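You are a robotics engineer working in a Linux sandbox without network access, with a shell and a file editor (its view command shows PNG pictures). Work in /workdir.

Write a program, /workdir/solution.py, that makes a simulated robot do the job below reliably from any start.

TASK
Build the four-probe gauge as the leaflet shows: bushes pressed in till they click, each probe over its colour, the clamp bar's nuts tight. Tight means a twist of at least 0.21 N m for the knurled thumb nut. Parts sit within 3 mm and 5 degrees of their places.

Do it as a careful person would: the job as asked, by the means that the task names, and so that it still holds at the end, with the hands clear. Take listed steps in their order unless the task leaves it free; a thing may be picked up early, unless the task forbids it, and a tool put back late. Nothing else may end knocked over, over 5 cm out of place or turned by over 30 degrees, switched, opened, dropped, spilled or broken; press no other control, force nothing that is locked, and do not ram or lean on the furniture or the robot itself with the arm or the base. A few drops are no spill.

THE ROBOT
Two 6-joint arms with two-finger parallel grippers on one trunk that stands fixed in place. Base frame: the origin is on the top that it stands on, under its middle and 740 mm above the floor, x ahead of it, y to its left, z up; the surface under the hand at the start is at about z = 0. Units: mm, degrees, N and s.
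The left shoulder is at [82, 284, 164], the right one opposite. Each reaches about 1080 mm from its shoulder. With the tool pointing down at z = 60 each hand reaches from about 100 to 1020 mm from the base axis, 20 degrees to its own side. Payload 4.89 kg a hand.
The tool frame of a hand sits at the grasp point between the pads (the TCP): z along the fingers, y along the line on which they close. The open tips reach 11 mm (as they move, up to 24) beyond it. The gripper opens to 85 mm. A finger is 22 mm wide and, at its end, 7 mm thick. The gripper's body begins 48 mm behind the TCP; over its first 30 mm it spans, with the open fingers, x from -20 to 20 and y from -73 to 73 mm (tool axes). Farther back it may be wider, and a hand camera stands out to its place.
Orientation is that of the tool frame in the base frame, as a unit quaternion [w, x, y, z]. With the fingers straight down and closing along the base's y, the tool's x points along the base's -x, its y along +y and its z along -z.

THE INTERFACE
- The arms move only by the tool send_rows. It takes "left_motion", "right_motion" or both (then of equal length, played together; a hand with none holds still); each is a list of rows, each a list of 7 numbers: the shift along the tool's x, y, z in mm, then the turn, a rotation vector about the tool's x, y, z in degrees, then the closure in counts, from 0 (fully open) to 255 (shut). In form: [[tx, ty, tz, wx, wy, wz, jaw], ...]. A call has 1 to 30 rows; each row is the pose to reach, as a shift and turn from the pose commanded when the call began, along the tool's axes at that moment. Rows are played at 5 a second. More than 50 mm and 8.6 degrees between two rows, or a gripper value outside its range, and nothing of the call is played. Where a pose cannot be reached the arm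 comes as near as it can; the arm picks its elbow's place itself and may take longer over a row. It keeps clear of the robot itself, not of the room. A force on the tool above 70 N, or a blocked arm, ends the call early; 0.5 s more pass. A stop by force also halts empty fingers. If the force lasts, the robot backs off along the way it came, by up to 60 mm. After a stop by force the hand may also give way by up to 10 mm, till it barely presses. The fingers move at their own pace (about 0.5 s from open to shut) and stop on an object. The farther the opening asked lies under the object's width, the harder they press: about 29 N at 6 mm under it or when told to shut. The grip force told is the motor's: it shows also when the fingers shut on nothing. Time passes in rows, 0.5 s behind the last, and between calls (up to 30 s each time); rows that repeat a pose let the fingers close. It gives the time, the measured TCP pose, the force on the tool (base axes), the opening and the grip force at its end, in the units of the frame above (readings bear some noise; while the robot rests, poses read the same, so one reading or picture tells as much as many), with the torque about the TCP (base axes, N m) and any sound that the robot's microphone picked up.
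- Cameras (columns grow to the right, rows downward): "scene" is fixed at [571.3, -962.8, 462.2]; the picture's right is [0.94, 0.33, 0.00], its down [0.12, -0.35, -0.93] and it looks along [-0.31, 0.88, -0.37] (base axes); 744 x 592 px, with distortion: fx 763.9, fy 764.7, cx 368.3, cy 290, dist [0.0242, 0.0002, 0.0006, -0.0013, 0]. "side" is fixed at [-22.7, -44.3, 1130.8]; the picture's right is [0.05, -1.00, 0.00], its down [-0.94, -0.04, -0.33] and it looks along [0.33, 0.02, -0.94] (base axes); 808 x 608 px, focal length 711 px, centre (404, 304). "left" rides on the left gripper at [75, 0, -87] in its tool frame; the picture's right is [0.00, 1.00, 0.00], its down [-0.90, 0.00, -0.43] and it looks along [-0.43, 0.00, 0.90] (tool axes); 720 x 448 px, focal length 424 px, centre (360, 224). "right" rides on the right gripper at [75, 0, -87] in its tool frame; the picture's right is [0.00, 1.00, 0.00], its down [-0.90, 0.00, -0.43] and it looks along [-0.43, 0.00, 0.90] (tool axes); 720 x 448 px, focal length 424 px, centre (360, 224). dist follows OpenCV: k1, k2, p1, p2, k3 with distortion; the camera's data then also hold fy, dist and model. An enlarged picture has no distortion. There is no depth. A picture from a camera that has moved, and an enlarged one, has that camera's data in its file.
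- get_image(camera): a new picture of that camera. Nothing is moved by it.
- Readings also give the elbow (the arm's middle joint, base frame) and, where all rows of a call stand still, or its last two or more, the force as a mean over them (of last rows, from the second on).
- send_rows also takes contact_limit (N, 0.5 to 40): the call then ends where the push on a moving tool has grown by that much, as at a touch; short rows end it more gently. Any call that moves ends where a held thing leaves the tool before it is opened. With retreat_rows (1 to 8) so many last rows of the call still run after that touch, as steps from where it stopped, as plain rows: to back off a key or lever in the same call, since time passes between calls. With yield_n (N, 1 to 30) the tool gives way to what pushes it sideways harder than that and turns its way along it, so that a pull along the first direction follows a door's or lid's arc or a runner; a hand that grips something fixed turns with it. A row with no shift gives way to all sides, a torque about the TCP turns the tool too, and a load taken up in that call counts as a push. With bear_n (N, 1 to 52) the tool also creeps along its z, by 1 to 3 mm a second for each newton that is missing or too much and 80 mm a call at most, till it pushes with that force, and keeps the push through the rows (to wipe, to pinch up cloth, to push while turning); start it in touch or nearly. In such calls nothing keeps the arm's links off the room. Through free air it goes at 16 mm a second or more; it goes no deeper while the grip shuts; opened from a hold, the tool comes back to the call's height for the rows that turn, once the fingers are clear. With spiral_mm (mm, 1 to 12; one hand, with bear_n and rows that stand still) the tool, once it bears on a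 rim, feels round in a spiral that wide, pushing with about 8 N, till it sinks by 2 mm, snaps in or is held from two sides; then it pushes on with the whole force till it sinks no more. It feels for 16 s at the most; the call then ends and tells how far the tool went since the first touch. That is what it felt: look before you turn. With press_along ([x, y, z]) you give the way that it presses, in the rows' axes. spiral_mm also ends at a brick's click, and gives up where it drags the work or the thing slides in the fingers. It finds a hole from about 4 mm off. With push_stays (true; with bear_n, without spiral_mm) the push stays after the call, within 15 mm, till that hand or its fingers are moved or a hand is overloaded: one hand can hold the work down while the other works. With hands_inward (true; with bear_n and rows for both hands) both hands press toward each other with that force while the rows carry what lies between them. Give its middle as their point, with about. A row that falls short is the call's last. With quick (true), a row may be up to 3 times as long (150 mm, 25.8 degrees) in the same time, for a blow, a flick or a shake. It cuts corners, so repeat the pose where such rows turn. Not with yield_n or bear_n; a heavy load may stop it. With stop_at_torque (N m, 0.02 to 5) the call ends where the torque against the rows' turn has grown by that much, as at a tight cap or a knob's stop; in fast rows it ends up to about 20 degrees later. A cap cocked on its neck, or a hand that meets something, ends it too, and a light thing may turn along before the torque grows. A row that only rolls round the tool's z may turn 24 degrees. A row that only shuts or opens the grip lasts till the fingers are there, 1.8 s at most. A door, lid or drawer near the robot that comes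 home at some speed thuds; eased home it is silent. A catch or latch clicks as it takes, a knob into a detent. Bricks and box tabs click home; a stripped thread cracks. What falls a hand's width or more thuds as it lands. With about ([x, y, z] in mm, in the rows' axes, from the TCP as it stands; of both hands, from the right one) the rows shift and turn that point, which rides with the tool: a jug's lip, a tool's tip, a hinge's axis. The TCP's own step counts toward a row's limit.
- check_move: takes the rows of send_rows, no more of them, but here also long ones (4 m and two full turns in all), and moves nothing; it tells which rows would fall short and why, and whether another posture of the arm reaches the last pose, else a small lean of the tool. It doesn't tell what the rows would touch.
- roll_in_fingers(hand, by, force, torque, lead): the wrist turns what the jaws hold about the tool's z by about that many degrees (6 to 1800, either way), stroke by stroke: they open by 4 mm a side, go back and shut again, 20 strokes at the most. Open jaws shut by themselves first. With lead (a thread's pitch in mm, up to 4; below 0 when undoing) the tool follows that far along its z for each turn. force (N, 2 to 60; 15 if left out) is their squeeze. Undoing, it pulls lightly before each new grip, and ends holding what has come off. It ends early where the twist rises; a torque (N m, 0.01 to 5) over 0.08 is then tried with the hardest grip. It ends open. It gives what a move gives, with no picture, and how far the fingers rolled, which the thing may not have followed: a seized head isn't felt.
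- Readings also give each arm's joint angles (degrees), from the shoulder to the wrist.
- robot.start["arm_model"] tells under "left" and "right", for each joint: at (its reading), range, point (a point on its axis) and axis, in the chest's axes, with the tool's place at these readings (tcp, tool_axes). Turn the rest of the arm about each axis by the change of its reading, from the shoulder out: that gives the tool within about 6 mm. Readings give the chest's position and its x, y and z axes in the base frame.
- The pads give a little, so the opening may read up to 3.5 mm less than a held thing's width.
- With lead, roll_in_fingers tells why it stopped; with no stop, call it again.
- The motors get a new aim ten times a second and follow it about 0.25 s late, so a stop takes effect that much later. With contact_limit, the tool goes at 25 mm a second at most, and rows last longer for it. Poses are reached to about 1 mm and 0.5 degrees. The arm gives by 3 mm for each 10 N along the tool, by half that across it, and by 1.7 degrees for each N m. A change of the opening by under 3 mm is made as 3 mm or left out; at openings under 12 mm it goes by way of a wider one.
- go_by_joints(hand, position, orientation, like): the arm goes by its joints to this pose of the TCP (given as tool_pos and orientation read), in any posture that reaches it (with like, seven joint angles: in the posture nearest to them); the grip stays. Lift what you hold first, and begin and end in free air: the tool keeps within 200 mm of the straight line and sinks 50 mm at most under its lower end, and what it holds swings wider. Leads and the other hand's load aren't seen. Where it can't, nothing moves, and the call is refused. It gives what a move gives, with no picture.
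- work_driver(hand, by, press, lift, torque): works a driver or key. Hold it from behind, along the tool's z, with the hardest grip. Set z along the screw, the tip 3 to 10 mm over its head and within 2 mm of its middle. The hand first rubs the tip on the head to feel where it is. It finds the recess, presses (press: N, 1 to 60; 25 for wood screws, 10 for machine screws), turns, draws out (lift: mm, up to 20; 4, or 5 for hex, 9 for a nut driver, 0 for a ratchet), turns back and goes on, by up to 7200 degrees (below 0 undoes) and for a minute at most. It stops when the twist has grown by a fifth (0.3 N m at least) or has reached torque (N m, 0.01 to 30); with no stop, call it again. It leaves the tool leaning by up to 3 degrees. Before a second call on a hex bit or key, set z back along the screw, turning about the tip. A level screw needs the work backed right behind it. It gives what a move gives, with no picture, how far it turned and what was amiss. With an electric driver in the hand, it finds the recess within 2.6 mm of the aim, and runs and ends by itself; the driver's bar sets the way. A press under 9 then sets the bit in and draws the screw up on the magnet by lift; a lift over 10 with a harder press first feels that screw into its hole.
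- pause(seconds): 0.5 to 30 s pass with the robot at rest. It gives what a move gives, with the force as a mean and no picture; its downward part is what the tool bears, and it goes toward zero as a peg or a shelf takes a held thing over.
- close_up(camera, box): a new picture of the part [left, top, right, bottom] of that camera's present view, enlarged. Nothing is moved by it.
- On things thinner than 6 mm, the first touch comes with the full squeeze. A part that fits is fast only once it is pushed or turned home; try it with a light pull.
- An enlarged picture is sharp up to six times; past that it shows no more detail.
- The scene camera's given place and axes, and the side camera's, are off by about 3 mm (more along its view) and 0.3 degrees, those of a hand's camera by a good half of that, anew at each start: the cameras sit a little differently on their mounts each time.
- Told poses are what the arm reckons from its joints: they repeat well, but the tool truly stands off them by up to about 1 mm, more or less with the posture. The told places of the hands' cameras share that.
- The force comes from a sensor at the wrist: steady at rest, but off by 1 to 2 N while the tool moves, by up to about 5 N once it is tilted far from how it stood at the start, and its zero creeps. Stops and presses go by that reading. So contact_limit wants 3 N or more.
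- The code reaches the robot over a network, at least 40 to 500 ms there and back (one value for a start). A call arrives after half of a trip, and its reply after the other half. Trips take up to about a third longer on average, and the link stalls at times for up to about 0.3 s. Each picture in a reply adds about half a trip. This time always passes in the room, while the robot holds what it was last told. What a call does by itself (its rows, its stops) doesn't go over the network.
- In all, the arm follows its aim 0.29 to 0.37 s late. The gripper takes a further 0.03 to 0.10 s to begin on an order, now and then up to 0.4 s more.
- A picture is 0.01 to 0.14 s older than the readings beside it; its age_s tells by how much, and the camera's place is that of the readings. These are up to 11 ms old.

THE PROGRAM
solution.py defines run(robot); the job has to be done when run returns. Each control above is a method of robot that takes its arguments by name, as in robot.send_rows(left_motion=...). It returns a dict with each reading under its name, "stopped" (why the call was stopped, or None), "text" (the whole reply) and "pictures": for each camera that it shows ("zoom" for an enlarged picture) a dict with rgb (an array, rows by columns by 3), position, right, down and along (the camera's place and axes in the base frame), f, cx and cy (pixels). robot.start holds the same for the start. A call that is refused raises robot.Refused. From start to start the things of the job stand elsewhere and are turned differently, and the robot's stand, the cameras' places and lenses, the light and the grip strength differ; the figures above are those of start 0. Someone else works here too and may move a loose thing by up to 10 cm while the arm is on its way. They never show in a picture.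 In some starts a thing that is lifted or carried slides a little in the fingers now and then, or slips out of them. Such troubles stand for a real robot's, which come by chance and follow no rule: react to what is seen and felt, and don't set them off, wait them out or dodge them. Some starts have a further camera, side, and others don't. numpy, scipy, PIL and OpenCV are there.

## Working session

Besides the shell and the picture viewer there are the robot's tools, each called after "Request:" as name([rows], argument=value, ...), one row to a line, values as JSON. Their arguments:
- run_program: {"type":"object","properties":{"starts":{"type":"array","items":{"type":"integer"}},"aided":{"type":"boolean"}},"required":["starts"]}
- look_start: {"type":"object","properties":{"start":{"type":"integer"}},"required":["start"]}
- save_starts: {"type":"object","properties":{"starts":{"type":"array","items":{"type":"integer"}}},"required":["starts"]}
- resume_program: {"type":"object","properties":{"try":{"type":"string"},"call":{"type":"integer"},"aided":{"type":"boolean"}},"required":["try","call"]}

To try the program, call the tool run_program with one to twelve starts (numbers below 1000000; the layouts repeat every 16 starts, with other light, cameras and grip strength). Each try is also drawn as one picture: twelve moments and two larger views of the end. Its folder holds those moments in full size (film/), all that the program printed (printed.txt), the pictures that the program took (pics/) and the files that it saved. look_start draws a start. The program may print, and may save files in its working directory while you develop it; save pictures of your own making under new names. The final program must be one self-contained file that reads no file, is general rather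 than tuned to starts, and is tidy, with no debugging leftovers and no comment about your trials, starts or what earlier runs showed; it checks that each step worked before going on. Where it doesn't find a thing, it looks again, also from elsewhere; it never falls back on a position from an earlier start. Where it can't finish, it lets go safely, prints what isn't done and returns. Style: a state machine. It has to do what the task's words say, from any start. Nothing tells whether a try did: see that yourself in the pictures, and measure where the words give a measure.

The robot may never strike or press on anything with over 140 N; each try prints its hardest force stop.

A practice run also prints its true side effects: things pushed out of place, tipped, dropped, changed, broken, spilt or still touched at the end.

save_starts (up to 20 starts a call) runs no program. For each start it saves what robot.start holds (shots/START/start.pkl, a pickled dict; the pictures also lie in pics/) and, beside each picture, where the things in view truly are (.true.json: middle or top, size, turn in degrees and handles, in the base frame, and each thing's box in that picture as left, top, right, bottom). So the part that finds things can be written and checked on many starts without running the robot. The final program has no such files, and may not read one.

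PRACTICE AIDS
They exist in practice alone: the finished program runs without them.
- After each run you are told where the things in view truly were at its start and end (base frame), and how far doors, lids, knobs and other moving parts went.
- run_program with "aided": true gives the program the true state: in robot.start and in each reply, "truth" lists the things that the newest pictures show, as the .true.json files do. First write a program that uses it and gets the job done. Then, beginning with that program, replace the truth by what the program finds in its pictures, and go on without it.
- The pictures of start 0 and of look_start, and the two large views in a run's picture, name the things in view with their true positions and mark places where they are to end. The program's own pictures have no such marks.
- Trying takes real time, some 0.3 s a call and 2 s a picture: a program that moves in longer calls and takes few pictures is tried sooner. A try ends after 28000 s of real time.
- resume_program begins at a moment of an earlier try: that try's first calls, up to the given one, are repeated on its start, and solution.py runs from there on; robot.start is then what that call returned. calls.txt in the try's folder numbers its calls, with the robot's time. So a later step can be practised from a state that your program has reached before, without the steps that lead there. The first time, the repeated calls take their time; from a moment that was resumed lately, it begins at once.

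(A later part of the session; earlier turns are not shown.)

```bash
cd /workdir; ls; wc -l src/*.py dev/*.py; cat build.sh; cat src/a_geometry.py src/b_arm.py
```

```text
build.sh
dev
pics
runs
shots
solution.py
src
src_old
start0
v
   199 src/a_geometry.py
   168 src/b_arm.py
   150 src/c_models.py
   405 src/d_vision.py
   170 src/e_motion.py
   244 src/f_plan.py
   465 src/g_job.py
    47 dev/base0.py
    36 dev/colors.py
   102 dev/devwrap.py
    72 dev/exp_motion.py
    16 dev/kin0.py
    27 dev/lib.py
    24 dev/meas.py
    15 dev/mont.py
    15 dev/sv.py
    14 dev/t1.py
     8 dev/t2.py
    20 dev/t3.py
    34 dev/t4.py
    15 dev/t5.py
    15 dev/t6.py
    22 dev/t7.py
    20 dev/t8.py
  2303 total
#!/bin/bash
# build.sh final | dev ["extra python"]
cd /workdir
python3 - "$@" <<'P'
import glob,sys
s='\n\n\n'.join(open(f).read().strip('\n') for f in sorted(glob.glob('src/*.py')))+'\n'
if sys.argv[1]=='dev': s+=open('dev/devwrap.py').read()+'\n'+'\n'.join(sys.argv[2:])+'\n'
compile(s,'solution.py','exec'); open('solution.py','w').write(s); print(len(s.splitlines()),'lines')
P
"""Builds the four-probe gauge: four bushes, four probes, the clamp bar and its two nuts.

Everything is found in the pictures of the hand cameras by fitting models of the things to them.
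Grasps and paths are checked against those models. The job itself is the state machine `Job`.
Lengths are in mm, angles in degrees, forces in N; a pose is a 4 x 4 matrix in the base frame.
"""
import enum
import functools
import itertools
from types import SimpleNamespace

import cv2
import numpy as np
from scipy.spatial.transform import Rotation

X, Y, Z = np.eye(3)


class Trouble(Exception):
    """A step did not work out; the state machine decides how to go on."""


# --------------------------------------------------------------------------------------------
# Poses and solids
# --------------------------------------------------------------------------------------------

def unit(v):
    v = np.asarray(v, float)
    return v / np.maximum(np.linalg.norm(v, axis=-1, keepdims=True), 1e-9)


def angle_between(a, b):
    return np.degrees(np.arccos(np.clip(np.sum(unit(a) * unit(b), -1), -1, 1)))


def heading(azimuth, tilt=90.0):
    """The unit vector that leans from the vertical by tilt, toward the azimuth."""
    a, t = np.radians(azimuth), np.radians(tilt)
    return np.array([np.sin(t) * np.cos(a), np.sin(t) * np.sin(a), np.cos(t)])


def shift(x, y, z):
    pose = np.eye(4)
    pose[:3, 3] = x, y, z
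    return pose


def turn(axis, degrees=1.0):
    pose = np.eye(4)
    pose[:3, :3] = Rotation.from_rotvec(np.asarray(axis, float) * degrees, degrees=True).as_matrix()
    return pose


def standing(x, y, yaw, z=0.0):
    return shift(x, y, z) @ turn(Z, yaw)


def pointing(origin, axis, side=None):
    """The pose at origin whose z lies along axis and whose y lies as near to side as it can."""
    z = unit(axis)
    if side is None:
        side = Y if abs(z[1]) < 0.9 else X
    x = unit(np.cross(side, z))
    pose = shift(*origin)
    pose[:3, :3] = np.column_stack([x, np.cross(z, x), z])
    return pose


def inverse(pose):
    return np.linalg.inv(pose)


def carry(pose, points):
    """Points given in the frame of a pose (or of each of many), in the frame outside it."""
    points = np.asarray(points, float)
    if points.ndim == 1:
        return pose[..., :3, :3] @ points + pose[..., :3, 3]
    return points @ np.swapaxes(pose[..., :3, :3], -1, -2) + pose[..., None, :3, 3]


def step_between(a, b):
    """Shift and rotation vector that lead from pose a to pose b, along the axes of a."""
    step = inverse(a) @ b
    return step[:3, 3], Rotation.from_matrix(step[:3, :3]).as_rotvec(degrees=True)


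def gap_between(a, b):
    """How far two poses are apart, in mm and in degrees."""
    return tuple(np.linalg.norm(step) for step in step_between(a, b))


def pose_between(a, b, share):
    along, about = step_between(a, b)
    return a @ shift(*along * share) @ turn(about, share)


def line_between(a, b, mm, degrees=4.0):
    """Evenly spaced poses after a, up to b."""
    count = int(np.ceil(max(*np.divide(gap_between(a, b), (mm, degrees)), 1)))
    return np.array([pose_between(a, b, k / count) for k in range(1, count + 1)])


def lifted(poses, heights):
    """Poses moved straight up."""
    return poses + np.multiply.outer(heights, shift(0, 0, 1) - np.eye(4))


def circle(x, y, radius, z, count=32):
    a = np.linspace(0, 2 * np.pi, count + 1)
    return np.column_stack([x + radius * np.cos(a), y + radius * np.sin(a), z + 0 * a])


class Solid:
    """A box, or a cylinder round its z, given by the pose of its middle and its half sizes."""

    def __init__(self, pose, half, is_round=False):
        self.pose, self.half, self.is_round = pose, np.asarray(half, float), is_round

    def moved(self, pose):
        return Solid(pose @ self.pose, self.half, self.is_round)

    def local(self, points):
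        return (points - self.pose[:3, 3]) @ self.pose[:3, :3]

    def skin(self):
        """Points that span the solid."""
        x, y, z = (np.linspace(-half, half, int(half / 3.5) + 2) for half in self.half)
        if self.is_round:
            return carry(self.pose, np.vstack([circle(0, 0, self.half[0], level, 12)[1:] for level in z]))
        return carry(self.pose, list(itertools.product(x, y, z)))

    def distance(self, points):
        """Signed distance of points from the surface."""
        p = self.local(points)
        if self.is_round:
            parts = [np.hypot(p[..., 0], p[..., 1]) - self.half[0], np.abs(p[..., 2]) - self.half[2]]
        else:
            parts = [np.abs(p[..., k]) - self.half[k] for k in range(3)]
        outside = np.sqrt(sum(np.maximum(part, 0) ** 2 for part in parts))
        return outside + np.minimum(np.maximum.reduce(parts), 0)

    def entry(self, origin, points, grow=0.0):
        """Where rays from origin enter the solid, as a share of the way to points; else inf."""
        o, half = self.local(origin), self.half + grow
        d = self.local(points) - o
        d = np.where(np.abs(d) < 1e-9, 1e-9, d)
        first, last = np.zeros(d.shape[:-1]), np.full(d.shape[:-1], np.inf)
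        for k in (2,) if self.is_round else (0, 1, 2):
            a, b = (-half[k] - o[k]) / d[..., k], (half[k] - o[k]) / d[..., k]
            first, last = np.maximum(first, np.minimum(a, b)), np.minimum(last, np.maximum(a, b))
        if self.is_round:
            a = d[..., 0] ** 2 + d[..., 1] ** 2
            b = d[..., 0] * o[0] + d[..., 1] * o[1]
            root = np.sqrt(np.maximum(b * b - a * (o[0] ** 2 + o[1] ** 2 - half[0] ** 2), 0))
            first, last = np.maximum(first, (-b - root) / a), np.minimum(last, (-b + root) / a)
        return np.where(first < last, first, np.inf)


def block(x0, x1, y0, y1, z0, z1):
    return Solid(shift((x0 + x1) / 2, (y0 + y1) / 2, (z0 + z1) / 2),
                 (abs(x1 - x0) / 2, abs(y1 - y0) / 2, abs(z1 - z0) / 2))


def post(x, y, radius, z0, z1):
    return Solid(shift(x, y, (z0 + z1) / 2), (radius, radius, abs(z1 - z0) / 2), True)


def rod(a, b, radius):
    a, b = np.asarray(a, float), np.asarray(b, float)
    return Solid(pointing((a + b) / 2, b - a), (radius, radius, np.linalg.norm(b - a) / 2), True)


def clearance(solids, points, radii=0.0, enough=40.0):
    """Least gap between the solids and spheres (the last axis but one), up to enough."""
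    flat = points.reshape(-1, 3)
    middle = (flat.min(0) + flat.max(0)) / 2
    reach = np.linalg.norm(flat.max(0) - middle) + np.max(radii) + enough
    gap = np.full(points.shape[:-2], float(enough))
    for solid in solids:
        if solid.distance(middle) < reach:
            gap = np.minimum(gap, (solid.distance(points) - radii).min(-1))
    return gap


def hidden(solids, eye, points, grow=0.0):
    """Which of the points lie behind one of the solids, seen from the eye."""
    result = np.zeros(points.shape[:-1], bool)
    if result.size:
        ways = points.reshape(-1, 3) - eye
        middle = unit(unit(ways).mean(0))
        spread = np.radians(angle_between(ways, middle).max())
        for solid in solids:
            way, size = solid.pose[:3, 3] - eye, np.linalg.norm(solid.half) + 2 * abs(grow)
            far = np.linalg.norm(way)
            if far <= size or np.arccos(np.clip(way @ middle / far, -1, 1)) < spread + np.arcsin(size / far):
                result |= solid.entry(eye, points, grow) < 1
    return result


# --------------------------------------------------------------------------------------------
# The robot's body
# --------------------------------------------------------------------------------------------

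UPPER_ARM, FOREARM, WRIST_SIDE, WRIST_LINK, WRIST_TO_TCP = 425.0, 392.0, 134.0, 100.0, 242.0
FULL_OPENING = 85.0
PAD_HALF_WIDTH, PAD_LENGTH = 11.0, 37.5
FINGERS_DOWN = turn(Y, 180)

TABLE = block(-600, 1200, -1500, 1500, -200, 0)
TRUNK = [post(0, 0, 50, 0, 80), block(-60, 95, -30, 30, 70, 115), rod((-10, 0, 110), (-220, 0, 900), 35)]
WALL_AND_SHELF = [block(645, 900, -1500, 1500, 0, 1500), block(385, 900, -1500, 1500, 650, 1500),
                  block(0, 330, -1500, 1500, 0, 100).moved(shift(385, 0, 660) @ turn(Y, 28))]


def tip_reach(opening):
    """How far the finger tips stand out beyond the TCP."""
    return np.sqrt(57.15 ** 2 - (opening / 2 - 5.1) ** 2) - 32.95


def finger_points(opening):
    """Points on the skin of both fingers, in the tool frame."""
    profile = ((0, 7.5), (3, 8.7), (6, 10.6), (9, 13), (15, 13), (22, 13), (29, 13), (36, 14))
    return np.array([(x, side * (opening / 2 + out), tip_reach(opening) - height)
                     for side in (-1, 1) for height, thickness in profile for out in (0, thickness)
                     for x in np.linspace(-PAD_HALF_WIDTH, PAD_HALF_WIDTH, 5)])


def hand_spheres(opening):
    """Middles and radii of spheres that cover the hand behind its fingers, in the tool frame."""
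    g, top = opening / 2, tip_reach(opening) - PAD_LENGTH
    links = [(g + 6, top - 14, 15), (g + 18, top - 15, 15), (g / 2 + 34, top / 2 - 42, 20),
             (g / 2 + 12, top / 2 - 42, 20), (52, -72, 22), (20, -72, 24)]
    balls = [(0, side * y, z, r) for side in (-1, 1) for y, z, r in links]
    balls += [(0, 0, z, 41) for z in (-110, -135, -160, -185)]
    balls += [(84, 0, -97, 24), (58, 0, -112, 16), (-44, 0, -108, 20), (-44, 0, -90, 20)]
    balls = np.array(balls, float)
    return balls[:, :3], balls[:, 3]


def hand_cover(opening, load=None):
    """Spheres and points for the whole hand, with the fingers open or shut, and for what it holds."""
    middles, radii = hand_spheres(opening)
    points = np.vstack([finger_points(opening), finger_points(10)] + ([load.skin] if load else []))
    return np.vstack([middles, points]), np.r_[radii, np.zeros(len(points))]


def hand_blinds(opening):
    """Solids for the parts of the hand that stand in its own camera's view."""
    g, tip = opening / 2, tip_reach(opening)
    blinds = [block(-38, 38, -45, 45, -200, -72)]
    for s in (-1, 1):
        blinds += [block(-11, 11, s * g, s * (g + 7.5), tip - 39, tip),
                   block(-8, 8, s * (g + 6), s * (g + 14), tip - 39, tip - 2),
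                   block(-20, 20, s * (g - 6), s * (g + 34), -75, tip - 38)]
    return blinds


class Arm:
    """Kinematics and the known state of one arm."""

    # Each link runs between two joints of the skeleton and is covered by so many spheres.
    LINKS = ((0, 1, 66, 3), (1, 2, 62, 4), (3, 4, 54, 9), (5, 6, 60, 4), (7, 8, 44, 10),
             (9, 10, 42, 5), (11, 12, 42, 4), (13, 14, 42, 4))
    RADII = np.concatenate([[radius] * count for _, _, radius, count in LINKS]).astype(float)
    ROOT, FORE, WRIST = slice(0, 16), slice(20, 28), slice(30, None)

    def __init__(self, name, start):
        model = start["arm_model"][name]
        self.name, self.side = name, 1.0 if name == "left" else -1.0
        self.shoulder = np.add(model["point"][0], start["chest position"])
        self.limits = np.array(model["range"], float)[[0, 1, 3, 4, 5, 6]] + [6, -6]
        self.limits[1, 0], self.limits[4] = -50, (22, 158)
        self.read(start)
        self.commanded, self.jaw, self.load = self.pose, FULL_OPENING, None
        picture = start["pictures"][name]
        camera = shift(*picture["position"])
        camera[:3, :3] = Rotation.from_matrix(
            np.column_stack([picture[key] for key in ("right", "down", "along")])).as_matrix()
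        self.mount = inverse(self.pose) @ camera
        self.focal, self.picture_size = picture["f"], np.array(picture["rgb"].shape[1::-1])
        self.white = None

    def read(self, reply):
        w, x, y, z = reply[self.name + "_orientation"]
        self.pose = shift(*reply[self.name + "_tool_pos"])
        self.pose[:3, :3] = Rotation.from_quat([x, y, z, w]).as_matrix()
        self.angles = np.array(reply[self.name + "_joint angles"], float)[[0, 1, 3, 4, 5, 6]]
        self.opening = reply[self.name + "_finger_gap"]
        self.squeeze = reply[self.name + "_finger_force"]
        self.force = np.array(reply[self.name + "_wrist_force"], float)

    def solve(self, poses):
        """Joint angles for tool poses; NaN where the arm cannot take the pose."""
        s, z = self.side, poses[..., :3, 2]
        wrist = poses[..., :3, 3] - WRIST_TO_TCP * z - self.shoulder
        with np.errstate(invalid="ignore"):
            swing = np.arctan2(wrist[..., 1], wrist[..., 0]) + s * np.arcsin(
                WRIST_SIDE / np.hypot(wrist[..., 0], wrist[..., 1]))
            ahead = np.stack([np.cos(swing), np.sin(swing), 0 * swing], -1)
            across = np.cross(Z, ahead)
            link = unit(np.cross(z, across))
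            end = wrist - WRIST_LINK * link
            out, up = np.sum(end * ahead, -1), end[..., 2]
            far = np.hypot(out, up)
            elbow = np.pi - np.arccos((UPPER_ARM ** 2 + FOREARM ** 2 - far ** 2) / (2 * UPPER_ARM * FOREARM))
            lift = np.arctan2(out, up) - np.arccos(
                (UPPER_ARM ** 2 + far ** 2 - FOREARM ** 2) / (2 * UPPER_ARM * far))
            bend = lift + elbow + np.arctan2(link[..., 2], np.sum(link * ahead, -1))
            twist = np.arccos(-s * np.sum(z * across, -1))
            roll = s * np.arctan2(-np.sum(poses[..., :3, 1] * link, -1), -np.sum(poses[..., :3, 0] * link, -1))
            angles = np.degrees(np.stack([-s * swing, lift, elbow, bend, twist, roll], -1))
            angles[..., 3] = (angles[..., 3] + 80) % 360 - 80
            within = np.all((angles > self.limits[:, 0]) & (angles < self.limits[:, 1]), -1)
        return np.where(within[..., None], angles, np.nan)

    def skeleton(self, angles):
        """The tool's pose and the ends of the links for joint angles."""
        s, (swing, lift, elbow, bend, twist, roll) = self.side, np.moveaxis(np.radians(angles)[..., None], -2, 0)
        ahead = np.cos(swing) * X - s * np.sin(swing) * Y
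        across = np.cross(Z, ahead)
        inward = -s * across
        knee = self.shoulder + UPPER_ARM * (np.sin(lift) * ahead + np.cos(lift) * Z)
        end = knee + FOREARM * (np.sin(lift + elbow) * ahead + np.cos(lift + elbow) * Z)
        link = np.cos(bend - lift - elbow) * ahead + np.sin(bend - lift - elbow) * Z
        wrist = end + WRIST_SIDE * inward + WRIST_LINK * link
        z = np.cos(twist) * inward + np.sin(twist) * np.cross(across, link)
        x = -np.cos(roll) * link + np.sin(s * roll) * np.cross(z, link)
        pose = np.zeros(x.shape[:-1] + (4, 4))
        pose[..., :3, :] = np.stack([x, np.cross(z, x), z, wrist + WRIST_TO_TCP * z], -1)
        pose[..., 3, 3] = 1
        root = self.shoulder + 0 * x
        joints = [root - 120 * Z, root + 10 * Z, root + 150 * inward, root + 138 * inward, knee + 138 * inward,
                  knee + 150 * inward, knee + 10 * inward, knee + 7 * inward, end + 7 * inward,
                  end - 15 * inward, end + WRIST_SIDE * inward, wrist - 122 * link, wrist,
                  wrist - 20 * z, wrist + 80 * z]
        return pose, joints

    def spheres(self, angles):
        """The tool's pose and the middles of the spheres that cover the links."""
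        pose, joints = self.skeleton(angles)
        middles = [joints[a] + share * (joints[b] - joints[a])
                   for a, b, _, count in self.LINKS for share in np.linspace(0, 1, count)]
        return pose, np.stack(middles, -2)

    def solids(self, angles):
        """The links and the hand at these joint angles."""
        pose, joints = self.skeleton(angles)
        solids = []
        for a, b, radius, _ in self.LINKS:
            beyond = 0.9 * radius * unit(joints[b] - joints[a])
            solids.append(rod(joints[a] - beyond, joints[b] + beyond, radius))
        hand = [block(-22, 22, -75, 75, -100, 24), block(-58, 104, -40, 40, -200, -78)]
        return solids + [solid.moved(pose) for solid in hand]

    def room(self, angles, solids):
        """Least gap between the links and the solids, or between the hand and the arm itself."""
        pose, middles = self.spheres(angles)
        gap = clearance(solids, middles[..., 8:, :], self.RADII[8:])
        hand, hand_radii = hand_spheres(FULL_OPENING / 2)
        hand = carry(pose, hand)
        for near, near_radii, far in ((hand, hand_radii, self.ROOT), (hand, hand_radii, self.FORE),
                                      (middles[..., self.WRIST, :], self.RADII[self.WRIST], self.ROOT)):
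            apart = np.linalg.norm(near[..., :, None, :] - middles[..., None, far, :], axis=-1)
            gap = np.minimum(gap, (apart - near_radii[:, None] - self.RADII[far]).min((-1, -2)))
        return gap
```

```bash
cd /workdir; cat src/c_models.py src/d_vision.py
```

```text
# --------------------------------------------------------------------------------------------
# Models of the things
# --------------------------------------------------------------------------------------------

BASE_TOP, BEAM_TOP, POST_TOP, BAR_TOP, STUD_TOP = 12.0, 72.0, 112.0, 120.0, 134.0
HOLES, STUDS = (-60.0, -20.0, 20.0, 60.0), (-102.0, 102.0)
BOARD_TOP, BUSH_TOP, THREAD_PITCH = 8.0, 81.0, 1.25
PROBE_LENGTHS = {"red": 62.0, "yellow": 80.0, "green": 68.0, "blue": 74.0}


def lathe(x, y, *rings):
    """Points on rings, each given as (radius, z), round an upright axis."""
    return np.vstack([circle(x, y, radius, z)[1:] for radius, z in rings])


def segment(a, b):
    return np.linspace(a, b, int(np.linalg.norm(np.subtract(b, a)) / 4) + 2)


def sides(x0, x1, y0, y1, z, corner=4.0):
    """The four sides of a level rectangle, without its corners."""
    return ([segment((x0 + corner, y, z), (x1 - corner, y, z)) for y in (y0, y1)]
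            + [segment((x, y0 + corner, z), (x, y1 - corner, z)) for x in (x0, x1)])


def slab(half_x, half_y, z0, z1, corner):
    """Points that span a level slab with rounded corners."""
    return np.vstack([lathe(sx * (half_x - corner), sy * (half_y - corner), (corner, z0), (corner, z1))
                      for sx in (-1, 1) for sy in (-1, 1)])


class Shape:
    """What a thing is made of and what shows of it, in its own frame.

    bodies are (colour, points): convex pieces whose outlines show. edges are lines that show.
    marks are (colour, z, rectangles with weights): a coarse top view by which to find the thing.
    """

    def __init__(self, name, solids, bodies=(), edges=(), marks=()):
        self.name, self.solids, self.bodies, self.edges, self.marks = name, solids, bodies, edges, marks

    def skin(self):
        return np.vstack([solid.skin() for solid in self.solids])


class Part(Shape):
    """A small turned part. Its z runs from the tip to the head, its origin is mid-head.

    sections are (radius, z0, z1), the head first; a bore shows as a ring on an end face.
    """

    def __init__(self, name, colour, sections, bodies, bores=()):
        super().__init__(name, [post(0, 0, *section) for section in sections], bodies,
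                         [circle(0, 0, radius, z) for radius, z in bores])
        self.kind, self.colour, self.sections = name.split()[-1], colour, sections
        self.tip, self.top = sections[-1][1], sections[0][2]


def probe_shape(colour):
    tip = 9 - PROBE_LENGTHS[colour]
    return Part(f"{colour} probe", colour, [(9, -9, 9), (4, tip, -9)],
                [(colour, lathe(0, 0, (8.2, -9), (9, -8.2), (9, 8), (8, 9))),
                 (None, lathe(0, 0, (1.5, tip), (4, tip + 6), (4, -9)))])


BUSH = Part("bush", "brass", [(11, -4.5, 4.5), (7, -20.5, -4.5)],
            [("brass", lathe(0, 0, (11, -4.5), (11, 3.9), (10.4, 4.5))),
             ("brass", lathe(0, 0, (6, -20.5), (7, -19.5), (7, -4.5)))])
NUT = Part("nut", "black", [(14, -7.5, 7.5)],
           [("black", lathe(0, 0, (13.3, -7.5), (13.9, -6.8), (13.9, 6.8), (13.3, 7.5)))],
           bores=[(4.3, -7.5), (4.3, 7.5)])
PROBES = {colour: probe_shape(colour) for colour in PROBE_LENGTHS}

BAR = Shape("clamp bar", [block(-116, 116, -13, 13, 0, 8), block(-25, 25, -11, 11, 8, 34)],
            [("red", slab(116, 13, 0, 8, 4))], [circle(x, 0, 4.6, 8) for x in STUDS],
            [("red", 28, [(-1, -128, 128, -25, 25), (2, -116, -30, -13, 13), (2, 30, 116, -13, 13)])])

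FRAME = Shape(
    "frame",
    [block(-125, 125, -45, 45, 0, BASE_TOP), block(-117, 117, -22, 22, 50, BEAM_TOP)]
    + [block(x - 11, x + 11, -18, 18, BASE_TOP, 50) for x in (-100, 100)]
    + [post(x, 0, 8, BEAM_TOP, POST_TOP) for x in STUDS] + [post(x, 0, 4, POST_TOP, STUD_TOP) for x in STUDS],
    [("base", slab(125, 45, 0, BASE_TOP, 6))]
    + [(None, lathe(x, 0, (8, BEAM_TOP), (8, POST_TOP))) for x in STUDS]
    + [(None, lathe(x, 0, (4, POST_TOP), (4, STUD_TOP - 1), (3, STUD_TOP))) for x in STUDS],
    sides(-117, 117, -22, 22, BEAM_TOP) + sides(-117, 117, -22, 22, 50)
    + [circle(x, 0, 8.3, BEAM_TOP) for x in HOLES],
    [("base", BASE_TOP, [(-1, -140, 140, -60, 60), (1, -125, 125, -45, 45),
                         (2, -125, 125, -45, -20), (2, -125, 125, 20, 45)])])

BUSH_BOARD = Shape(
    "bush board",
    [block(-105, 105, -90, 90, 0, BOARD_TOP), block(-92, 92, 29, 61, BOARD_TOP, 34),
     block(-92, 92, -56, -24, BOARD_TOP, 22)],
    [("board", slab(105, 90, 0, BOARD_TOP, 8))],
    sides(-92, 92, 29, 61, 34) + sides(-92, 92, -56, -24, 22)
    + [circle(x, 45, 4.8, 34, 12) for x in (-72, -24, 24, 72)]
    + [circle(x, -40, 7.5, 22, 16) for x in (-72, -24, 24, 72)],
    [("board", BOARD_TOP, [(-0.3, -120, 120, -105, 105), (0.6, -105, 105, -90, 90)]),
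     ("dark", 34, [(-1, -102, 102, 14, 76), (3, -92, 92, 29, 61)]),
     ("dark", 22, [(-1, -102, 102, -71, -9), (3, -92, 92, -56, -24)])])

BAR_BOARD = Shape(
    "bar board",
    [block(-125, 125, -90, 90, 0, BOARD_TOP)] + [block(x - 6, x + 6, 15, 75, BOARD_TOP, 20) for x in (-70, 70)],
    [("board", slab(125, 90, 0, BOARD_TOP, 8))],
    sides(-76, -64, 15, 75, 20, 1) + sides(64, 76, 15, 75, 20, 1),
    [("board", BOARD_TOP, [(-1, -140, 140, -105, 105), (2, -125, 125, -90, 90)]),
     ("dark", 20, [(8, -76, -64, 15, 75), (8, 64, 76, 15, 75), (-2, -85, 85, -90, 0)])])

LEAFLET_FACE = shift(0, -96, 0) @ turn(X, 62)
LEAFLET = Shape(
    "leaflet",
    [block(-210, 210, 0, 300, -120, 2).moved(LEAFLET_FACE)], [],
    [carry(LEAFLET_FACE, edge) for edge in sides(-210, 210, 0, 300, 2)],
    [("line", 3, [(-1, -250, 250, -116, -92), (3, -210, 210, -100, -92)]),
     ("line", 50, [(-0.15, -250, 250, -90, -40), (0.3, -210, 210, -90, -40)])])


class Thing:
    """A shape at a pose."""

    def __init__(self, shape, pose):
        self.shape, self.pose = shape, pose

    @property
    def at(self):
        return self.pose[:3, 3]

    @property
    def axis(self):
        return self.pose[:3, 2]

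    @property
    def solids(self):
        return [solid.moved(self.pose) for solid in self.shape.solids]

    @property
    def skin(self):
        return carry(self.pose, self.shape.skin)

    def moved(self, pose):
        return Thing(self.shape, pose @ self.pose)


def solids_of(things):
    return [solid for thing in things for solid in thing.solids]


# --------------------------------------------------------------------------------------------
# Seeing
# --------------------------------------------------------------------------------------------

# Hue from and to, least and most saturation, once the table is taken for white.
COLOURS = {"brass": (22, 62, 0.26, 1), "yellow": (44.5, 60, 0.45, 1), "red": (-18, 14, 0.33, 1),
           "green": (115, 151, 0.3, 1), "blue": (212, 236, 0.57, 1), "base": (205, 236, 0.29, 0.62),
           "board": (200, 240, 0.085, 0.27), "blue paint": (205, 240, 0.33, 1)}
WORK_AREA = np.array([(70.0, -600.0), (620.0, 485.0)])
BACK_OF_TABLE = np.array([(360.0, -600.0), (760.0, 500.0)])


def ramp(values, middle, width):
    return np.clip((values - middle) / width + 0.5, 0, 1)


def look_up(image, pixels):
    """The image's values between its pixels."""
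    flat = pixels.reshape(-1, pixels.shape[-2], 2).astype(np.float32)
    values = cv2.remap(image, flat, None, cv2.INTER_LINEAR, borderMode=cv2.BORDER_REPLICATE)
    return values.reshape(pixels.shape[:-1] + image.shape[2:])


class View:
    """One picture of a hand's camera, with the parts of the robot that stood in its way.

    The camera is taken to ride on the tool, so the view improves as its seat there gets known.
    """

    def __init__(self, picture, arm, blinds, distance):
        self.rgb = cv2.GaussianBlur(np.asarray(picture["rgb"], np.float32), (0, 0), 0.7)
        self.focal, self.centre = picture["f"], np.array([picture["cx"], picture["cy"]]) - 0.5
        self.size, self.grain = np.array(self.rgb.shape[1::-1]), distance / self.focal
        self.arm, self.tool, self.blinds, self.maps = arm, arm.pose, blinds, {}

    @property
    def camera(self):
        return self.tool @ self.arm.mount

    @property
    def eye(self):
        return self.camera[:3, 3]

    def project(self, points):
        """Pixels of points, and the size of a pixel at each."""
        camera = self.camera
        local = (points - camera[:3, 3]) @ camera[:3, :3]
        grain = np.maximum(local[..., 2], 1e-3) / self.focal
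        return local[..., :2] / grain[..., None] + self.centre, grain

    def rays(self, pixels):
        """Ways from the eye through pixels, each 1 mm deep."""
        level = (pixels - self.centre) / self.focal
        return np.concatenate([level, np.ones_like(level[..., :1])], -1) @ self.camera[:3, :3].T

    def within(self, pixels, margin=2):
        return np.all((pixels > margin) & (pixels < self.size - 1 - margin), -1)

    def shows(self, points, solids=()):
        seen = self.within(self.project(points)[0])
        seen[seen] = ~hidden(self.blinds, self.eye, points[seen], 1.0)
        seen[seen] = ~hidden(solids, self.eye, points[seen], -0.6)
        return seen

    def darkness(self, value, width):
        """How much darker each pixel is than what lies round dark spots of up to that width."""
        scale = min(1.0, 20 * self.grain / width)
        small = cv2.resize(value, None, fx=scale, fy=scale, interpolation=cv2.INTER_AREA)
        span = int(width * scale / self.grain) | 1
        around = cv2.morphologyEx(small, cv2.MORPH_CLOSE, np.ones((span, span), np.uint8))
        return 1 - value / (cv2.resize(around, value.shape[::-1]) + 0.005)

    def colour(self, name):
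        """How much each pixel is of that colour, from 0 to 1."""
        if name not in self.maps:
            balanced = self.rgb / self.arm.white
            hue, saturation, value = cv2.split(cv2.cvtColor(balanced, cv2.COLOR_RGB2HSV))
            if name == "line":
                share = ramp(self.darkness(value, 7), 0.2, 0.3)
            elif name == "dark":
                share = ramp(self.darkness(value, 55), 0.27, 0.2)
            elif name == "black":
                red, _, blue = cv2.split(balanced)
                share = ramp(np.maximum(self.darkness(value, 42), self.darkness(blue, 42)), 0.22, 0.18)
                share *= (1 - ramp((blue - red) / (value + 0.01), 0.11, 0.08)) * (1 - ramp(saturation, 0.32, 0.12))
            else:
                low, high, least, most = COLOURS[name]
                off = np.abs((hue - (low + high) / 2 + 180) % 360 - 180)
                share = (1 - ramp(off, (high - low) / 2, 4)) * ramp(saturation, least, min(0.16, least))
                share *= (1 - ramp(saturation, most, 0.06) * (most < 1)) * ramp(self.rgb.max(2), 20, 16)
            self.maps[name] = share.astype(np.float32)
        return self.maps[name]


def table_white(views):
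    """The colour of the bare table, which fills most of the bright part of the views."""
    pixels = np.concatenate([view.rgb[::4, ::4].reshape(-1, 3) for view in views])
    brightness = pixels.mean(1)
    return np.median(pixels[brightness > np.percentile(brightness, 60)], 0).astype(np.float32)


def outline(view, points, spacing):
    """Spots along the outline of a convex piece, with the way that the outline runs there."""
    pixels, grain = view.project(points)
    if grain.min() * view.focal < 20:
        return np.zeros((0, 3)), np.zeros((0, 3))
    order = cv2.convexHull(pixels.astype(np.float32), clockwise=False, returnPoints=False)[:, 0]
    order = np.r_[order, order[0]]
    way = np.r_[0, np.cumsum(np.linalg.norm(np.diff(pixels[order], axis=0), axis=1))] * grain.mean()
    marks = np.arange(0, way[-1], spacing)
    corners = points[order]
    spots = np.column_stack([np.interp(marks, way, corners[:, k]) for k in range(3)])
    return spots, unit(np.diff(corners, axis=0))[np.searchsorted(way, marks, "right") - 1]


def contours(view, thing, solids):
    """The visible spots of a thing's outlines and edges: (colour, spots, tangents) in its frame."""
    shape, pose, found = thing.shape, thing.pose, []
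    is_part = isinstance(shape, Part)
    for colour, points in shape.bodies:
        spots, tangents = outline(view, carry(pose, points), 1.5 if is_part else 4.0)
        if is_part:
            free = ~hidden(thing.solids, view.eye, spots + 90 * unit(spots - view.eye), -0.7)
            spots, tangents = spots[free], tangents[free]
        found.append((colour, spots, tangents))
    if shape.edges:
        edges = [carry(pose, edge) for edge in shape.edges]
        found.append((None, np.vstack([(edge[1:] + edge[:-1]) / 2 for edge in edges]),
                      np.vstack([unit(np.diff(edge, axis=0)) for edge in edges])))
    seen = view.shows(np.vstack([spots for _, spots, _ in found]), list(solids) + thing.solids)
    seen = np.split(seen, np.cumsum([len(spots) for _, spots, _ in found]))
    return [(colour, carry(inverse(pose), spots[keep]), tangents[keep] @ pose[:3, :3])
            for (colour, spots, tangents), keep in zip(found, seen) if keep.any()]


def match_edges(view, colour, spots, tangents, reach):
    """Looks for an edge across the contour at each spot.

    Gives how far off each lies, how clear it is (0 to 1), the direction in space in which that
    distance counts, and the size of a pixel there.
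    """
    pixels, grain = view.project(spots)
    along = unit(view.project(spots + 0.1 * tangents)[0] - pixels)
    across = np.column_stack([along[:, 1], -along[:, 0]])
    stride = np.maximum(0.7, reach / grain / 7)
    steps = np.arange(-9, 10)
    line = pixels[:, None] + (stride[:, None] * steps)[..., None] * across[:, None]
    beside = (np.maximum(1.0, 0.4 / grain)[:, None] * along)[:, None]
    lines = np.stack([line - beside, line, line + beside])
    rgb = look_up(view.rgb, lines).mean(0)
    change = np.linalg.norm(rgb[:, 2:] - rgb[:, :-2], axis=-1)
    strength = change / (np.linalg.norm(rgb[:, 2:] + rgb[:, :-2], axis=-1) / 2 + 60) / 0.12
    if colour is not None:
        share = look_up(view.colour(colour), lines).mean(0)
        share = np.pad(share, ((0, 0), (1, 1)), "edge")
        fall = np.clip(share[:, :-4] - share[:, 4:], 0, 1)
        change, strength = change * (fall + 0.06), strength * (fall + 0.15)
    best = 1 + np.argmax((change * np.exp(-(steps[1:-1] / 8.0) ** 2))[:, 1:-1], axis=1)
    rows = np.arange(len(best))
    before, peak, after = (change[rows, best + k] for k in (-1, 0, 1))
    between = np.clip(0.5 * (before - after) / np.minimum(before - 2 * peak + after, -1e-6), -0.5, 0.5)
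    clear = np.minimum(strength[rows, best], 1) * (peak >= np.maximum(before, after))
    camera = view.camera[:3, :3]
    slant = np.sum(across * (pixels - view.centre), 1) / view.focal
    normals = np.column_stack([across, -slant]) @ camera.T
    return (best - 8 + between) * stride * grain, clear, normals, grain


def fit(thing, views, solids, doubt, reaches, play=0.4, mount_doubt=None):
    """Moves a thing till its contours lie on the edges in the views; gives how well they do.

    doubt tells how far it may be off along and about its own axes. Each view may be off by play.
    With mount_doubt the camera's seat on its hand is corrected as well.
    """
    views = list(views)
    doubt = np.r_[doubt, np.zeros(6) if mount_doubt is None else mount_doubt, [play] * 3 * len(views)]
    total, agreement = np.zeros(len(doubt)), 0.0
    for reach in reaches:
        seen = [contours(view, thing, solids) for view in views]
        for _ in range(3):
            normal, wish, scores = np.eye(len(doubt)), -total.copy(), []
            for index, (view, groups) in enumerate(zip(views, seen)):
                own = slice(12 + 3 * index, 15 + 3 * index)
                pose, camera = shift(*total[own] * play) @ thing.pose, view.camera
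                count = sum(len(spots) for _, spots, _ in groups)
                for colour, local, tangents in groups:
                    spots = carry(pose, local)
                    off, clear, normals, grain = match_edges(view, colour, spots, tangents @ pose[:3, :3].T, reach)
                    slopes = np.zeros((len(off), len(doubt)))
                    for first, frame, sign in ((0, pose, 1), (6, camera, -1)):
                        levers = np.radians(np.cross(spots - frame[:3, 3], normals))
                        slopes[:, first:first + 6] = sign * np.hstack([normals @ frame[:3, :3], levers @ frame[:3, :3]])
                    slopes[:, own] = normals
                    slopes *= doubt
                    noise = 0.12 + 0.4 * grain
                    weight = clear / (1 + (off / (reach / 4 + noise)) ** 2) ** 2 / noise ** 2 * min(0.3, 40 / count)
                    normal += slopes.T @ (slopes * weight[:, None])
                    wish += slopes.T @ (off * weight)
                    scores.append(clear * (np.abs(off) < 0.35 + 0.8 * grain))
            step = np.linalg.solve(normal, wish)
            total += step
            step *= doubt
            thing.pose = thing.pose @ shift(*step[:3]) @ turn(step[3:6])
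            if mount_doubt is not None:
                views[0].arm.mount = views[0].arm.mount @ shift(*step[6:9]) @ turn(step[9:12])
            scores = np.concatenate(scores + [np.zeros(8)])
            agreement = scores.mean()
    return agreement


ON_TABLE = (5, 5, 1, 0, 0, 3)
LOOSE = (5, 5, 5, 20, 20, 0)


def find_fixture(shape, views, solids):
    """Searches the table for a large thing; gives it, or None if nothing fits the views."""
    cell, area = 4.0, BACK_OF_TABLE if shape is LEAFLET else WORK_AREA
    xs, ys = (np.arange(low, high, cell) for low, high in area.T)
    span = int(max(np.abs(patch[1:]).max() for _, _, patches in shape.marks for patch in patches) * 1.3 / cell)
    layers = []
    for colour, z, patches in shape.marks:
        points = np.stack(np.meshgrid(xs, ys, [z]), -1)[:, :, 0].astype(float)
        summed, count = np.zeros(points.shape[:2], np.float32), np.full(points.shape[:2], 0.2, np.float32)
        for view in views:
            seen = view.shows(points, solids)
            summed += seen * look_up(cv2.blur(view.colour(colour), (3, 3)), view.project(points)[0])
            count += seen
        stencil = np.zeros((2 * span + 1, 2 * span + 1), np.float32)
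        marks = cell * np.arange(-span, span + 1)
        for weight, x0, x1, y0, y1 in patches:
            stencil += weight * np.outer(ramp(marks, y0, cell) - ramp(marks, y1, cell),
                                         ramp(marks, x0, cell) - ramp(marks, x1, cell))
        layers.append((summed / count, stencil))
    guesses = []
    for yaw in np.arange(0, 360, 2.0):
        spin = cv2.getRotationMatrix2D((span, span), -yaw, 1)
        score = sum(cv2.filter2D(layer, -1, cv2.warpAffine(stencil, spin, stencil.shape),
                                 borderType=cv2.BORDER_CONSTANT) for layer, stencil in layers)
        row, column = np.unravel_index(score.argmax(), score.shape)
        guesses.append((score.max(), xs[column], ys[row], yaw))
    best = max(guesses)
    reverse = max(guess for guess in guesses if abs((guess[3] - best[3]) % 360 - 180) < 5)
    results = []
    for score, x, y, yaw in (best, reverse):
        if score >= 0.8 * best[0]:
            thing = Thing(shape, standing(x, y, yaw, 20.0 * (shape is BAR)))
            results.append((fit(thing, views, solids, ON_TABLE, (6, 3, 1.5), 0.8), thing))
    agreement, thing = max(results, key=lambda result: result[0], default=(0.0, None))
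    return thing if agreement > 0.35 else None


def read_patches(frame, views, solids):
    """The colour painted on the beam's side below each hole, or None if that is not clear."""
    readings = []
    for y in (-22.2, 22.2):
        spots = carry(frame.pose, [[(x + dx, y, z) for dx in (-6, 0, 6) for z in (58, 61, 64)] for x in HOLES])
        summed, count = {colour: 0.0 for colour in PROBES}, 3.0
        for view in views:
            seen = view.shows(spots, solids) & (unit(view.eye - spots) @ frame.pose[:3, 1] * np.sign(y) > 0.2)
            count = count + seen.sum(1)
            for colour in PROBES:
                share = view.colour("blue paint" if colour == "blue" else colour)
                summed[colour] = summed[colour] + (seen * look_up(share, view.project(spots)[0])).sum(1)
        for order in itertools.permutations(PROBES):
            readings.append((min(summed[colour][k] / count[k] for k, colour in enumerate(order)), order))
    share, order = max(readings)
    return order if share > 0.3 else None


def spot_parts(shape, views, solids, area, most):
    """Places where the views agree on a spot of the part's colour and size, the best first."""
    size, responses, places = 2.0 * shape.sections[0][0], [], []
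    for view in views:
        share, span = view.colour(shape.colour), size / view.grain
        inner, outer = (cv2.blur(share, (int(k * span) | 1,) * 2) for k in (0.75, 2.2))
        response = inner - (outer * 2.2 ** 2 - inner * 0.75 ** 2) / (2.2 ** 2 - 0.75 ** 2)
        responses.append(response)
        peaks = (response > 0.2) & (response >= cv2.dilate(response, np.ones((int(span / 2) | 1,) * 2, np.uint8)))
        pixels = np.unique(np.argwhere(peaks)[:, ::-1] // 2 * 2, axis=0).astype(float)
        rays = view.rays(pixels)[:, None]
        heights = np.arange(8.0, 150.0, 2.0)[:, None]
        places.append((view.eye + rays * (heights - view.eye[2]) / np.minimum(rays[..., 2:], -0.05)).reshape(-1, 3))
    places = np.vstack(places)
    places = places[np.all((places[:, :2] > area[0]) & (places[:, :2] < area[1]), 1)]
    if len(places):
        reach = max(-shape.tip, shape.top) + 8
        gap = clearance(solids + [TABLE], places[:, None], enough=reach + 1)
        places = places[(gap > 3.5) & (gap < reach)]
    if not len(places):
        return []
    seen = np.array([view.shows(places, solids) for view in views])
    votes = seen * np.array([look_up(response, view.project(places[None])[0])[0]
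                             for view, response in zip(views, responses)])
    found = []
    while len(found) < most:
        scores = votes.sum(0) / (seen.sum(0) + 1.0)
        if scores.max() < 0.15:
            break
        found.append(places[scores.argmax()])
        for k, view in enumerate(views):
            way = unit(found[-1] - view.eye)
            votes[k, np.linalg.norm(np.cross(places - found[-1], way), axis=1) < 0.8 * size] = 0
    return found


class Silhouettes:
    """Tells how well a part's coloured pieces would cover that colour round a place."""

    def __init__(self, shape, views, solids, place):
        self.pieces = [points[::2] for colour, points in shape.bodies if colour]
        self.area = np.pi * shape.sections[0][0] ** 2 * (1.15 if shape is NUT else 1.4)
        self.windows = []
        steps = np.arange(-30.0, 30.0, 0.5)
        grid = np.stack(np.meshgrid(steps, steps), -1)
        for view in views:
            middle, grain = view.project(place)
            pixels = middle + grid / grain
            front = view.eye + view.rays(pixels) * (grain * view.focal - 4)
            gain = (2 * look_up(view.colour(shape.colour), pixels) - 0.9) * view.shows(front, solids)
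            self.windows.append((view, middle, grain, gain))

    def score(self, pose):
        gained = 0.0
        for view, middle, grain, gain in self.windows:
            mask = np.zeros(gain.shape, np.uint8)
            for points in self.pieces:
                corners = ((view.project(carry(pose, points))[0] - middle) * grain + 30) * 2
                cv2.fillConvexPoly(mask, cv2.convexHull((corners * 8).astype(np.int32)), 1, shift=3)
            gained += gain[mask > 0].sum() / 4
        return gained / self.area / len(self.windows)


def shaft_score(thing, views, solids):
    """How much the pictures change across a probe's shaft rather than along it."""
    spots = carry(thing.pose, np.linspace((0, 0, -13), (0, 0, thing.shape.tip + 7), 12))
    scores = []
    for view in views:
        across = unit(np.cross(thing.axis, spots[0] - view.eye))
        band = spots[:, None] + np.arange(-6.0, 6.1, 1.0)[:, None] * across
        seen = view.shows(spots, solids + thing.solids[:1])
        if seen.sum() > 4:
            value = np.log(look_up(view.rgb, view.project(band[seen])[0]).mean(-1) + 30)
            scores.append(np.sort(np.abs(np.diff(np.median(value, 0))))[:-2].sum())
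    return np.tanh(np.mean(scores) / 0.7) if scores else 0.3


def resting_axes(shape, solids, place):
    """Directions other than upright in which a part could rest with its head at that place."""
    if shape.kind != "probe":
        tilts = (45, 76, 95, 135) if shape is BUSH else (20, 45, 90)
        return [heading(azimuth, tilt) for tilt in tilts for azimuth in range(0, 360, 20)]
    axes = np.array([[heading(azimuth, tilt) for tilt in range(30, 130, 2)] for azimuth in range(0, 360, 4)])
    shafts = place + axes[:, :, None] * np.linspace(-16, shape.tip + 5, 6)[:, None]
    free = clearance(solids + [TABLE], shafts, 4.0, 5) > -1.5
    return [fan[ok.argmax()] for fan, ok in zip(axes, free) if ok.any()]


def misfit(thing, solids):
    """By how many mm a part would sink into other things or hang in the air."""
    gaps = [clearance(solids + [TABLE], solid.skin()) for solid in thing.solids]
    if thing.axis[2] > 0.98 and len(gaps) > 1:
        return max(-gaps[0] - 2, min(gaps) - 3, -thing.skin[:, 2].min() - 2, 0)
    hanging = max(gaps) if thing.shape.kind == "probe" and thing.axis[2] > -0.98 else min(gaps)
    return max(-min(gaps) - 2, hanging - 3, 0)


def fit_part(shape, views, solids, place):
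    """Finds how the part near that place stands or lies; gives how well it fits, and the part."""
    views = [view for view in views if view.shows(place[None], solids)[0]]
    views = sorted(views, key=lambda view: view.project(place)[1])[:4]
    if not views:
        return 0.0, None
    silhouettes = Silhouettes(shape, views, solids, place)

    def likeness(thing):
        score = silhouettes.score(thing.pose)
        return 0.6 * score + 0.5 * shaft_score(thing, views, solids) if shape.kind == "probe" else score

    def guess(axis, middle=7.0 * (shape is BUSH)):
        return Thing(shape, pointing(place + middle * axis, axis))

    guesses = [guess(Z, 0.0)] + [guess(Z)] * (shape is BUSH) + [guess(-Z)] * (shape is not NUT)
    for thing in sorted(map(guess, resting_axes(shape, solids, place)), key=likeness, reverse=True):
        if len(guesses) < 7 and all(angle_between(thing.axis, other.axis) > 18 for other in guesses):
            guesses.append(thing)
    results = []
    for thing in guesses:
        agreement = fit(thing, views, solids, LOOSE, (5, 2.5, 1.2), 0.5)
        if shape is NUT and thing.axis[2] < 0:
            thing.pose = thing.pose @ turn(Y, 180)
        score = (agreement + likeness(thing)) / 2 - 0.03 * misfit(thing, solids)
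        results.append((score * (1.0 if len(views) > 1 else 0.6), thing))
    return max(results, key=lambda result: result[0])


def find_parts(wanted, views, solids, area=WORK_AREA):
    """Searches an area for the wanted small parts; gives those that it finds."""
    candidates = [fit_part(shape, views, solids, place) for shape in dict.fromkeys(wanted)
                  for place in spot_parts(shape, views, solids, area, wanted.count(shape) + 2)]
    found = []
    for score, thing in sorted(candidates, key=lambda candidate: -candidate[0]):
        if (score > 0.36 and sum(other.shape is thing.shape for other in found) < wanted.count(thing.shape)
                and clearance(solids_of(found), thing.at[None]) > 3):
            found.append(thing)
    return found
```

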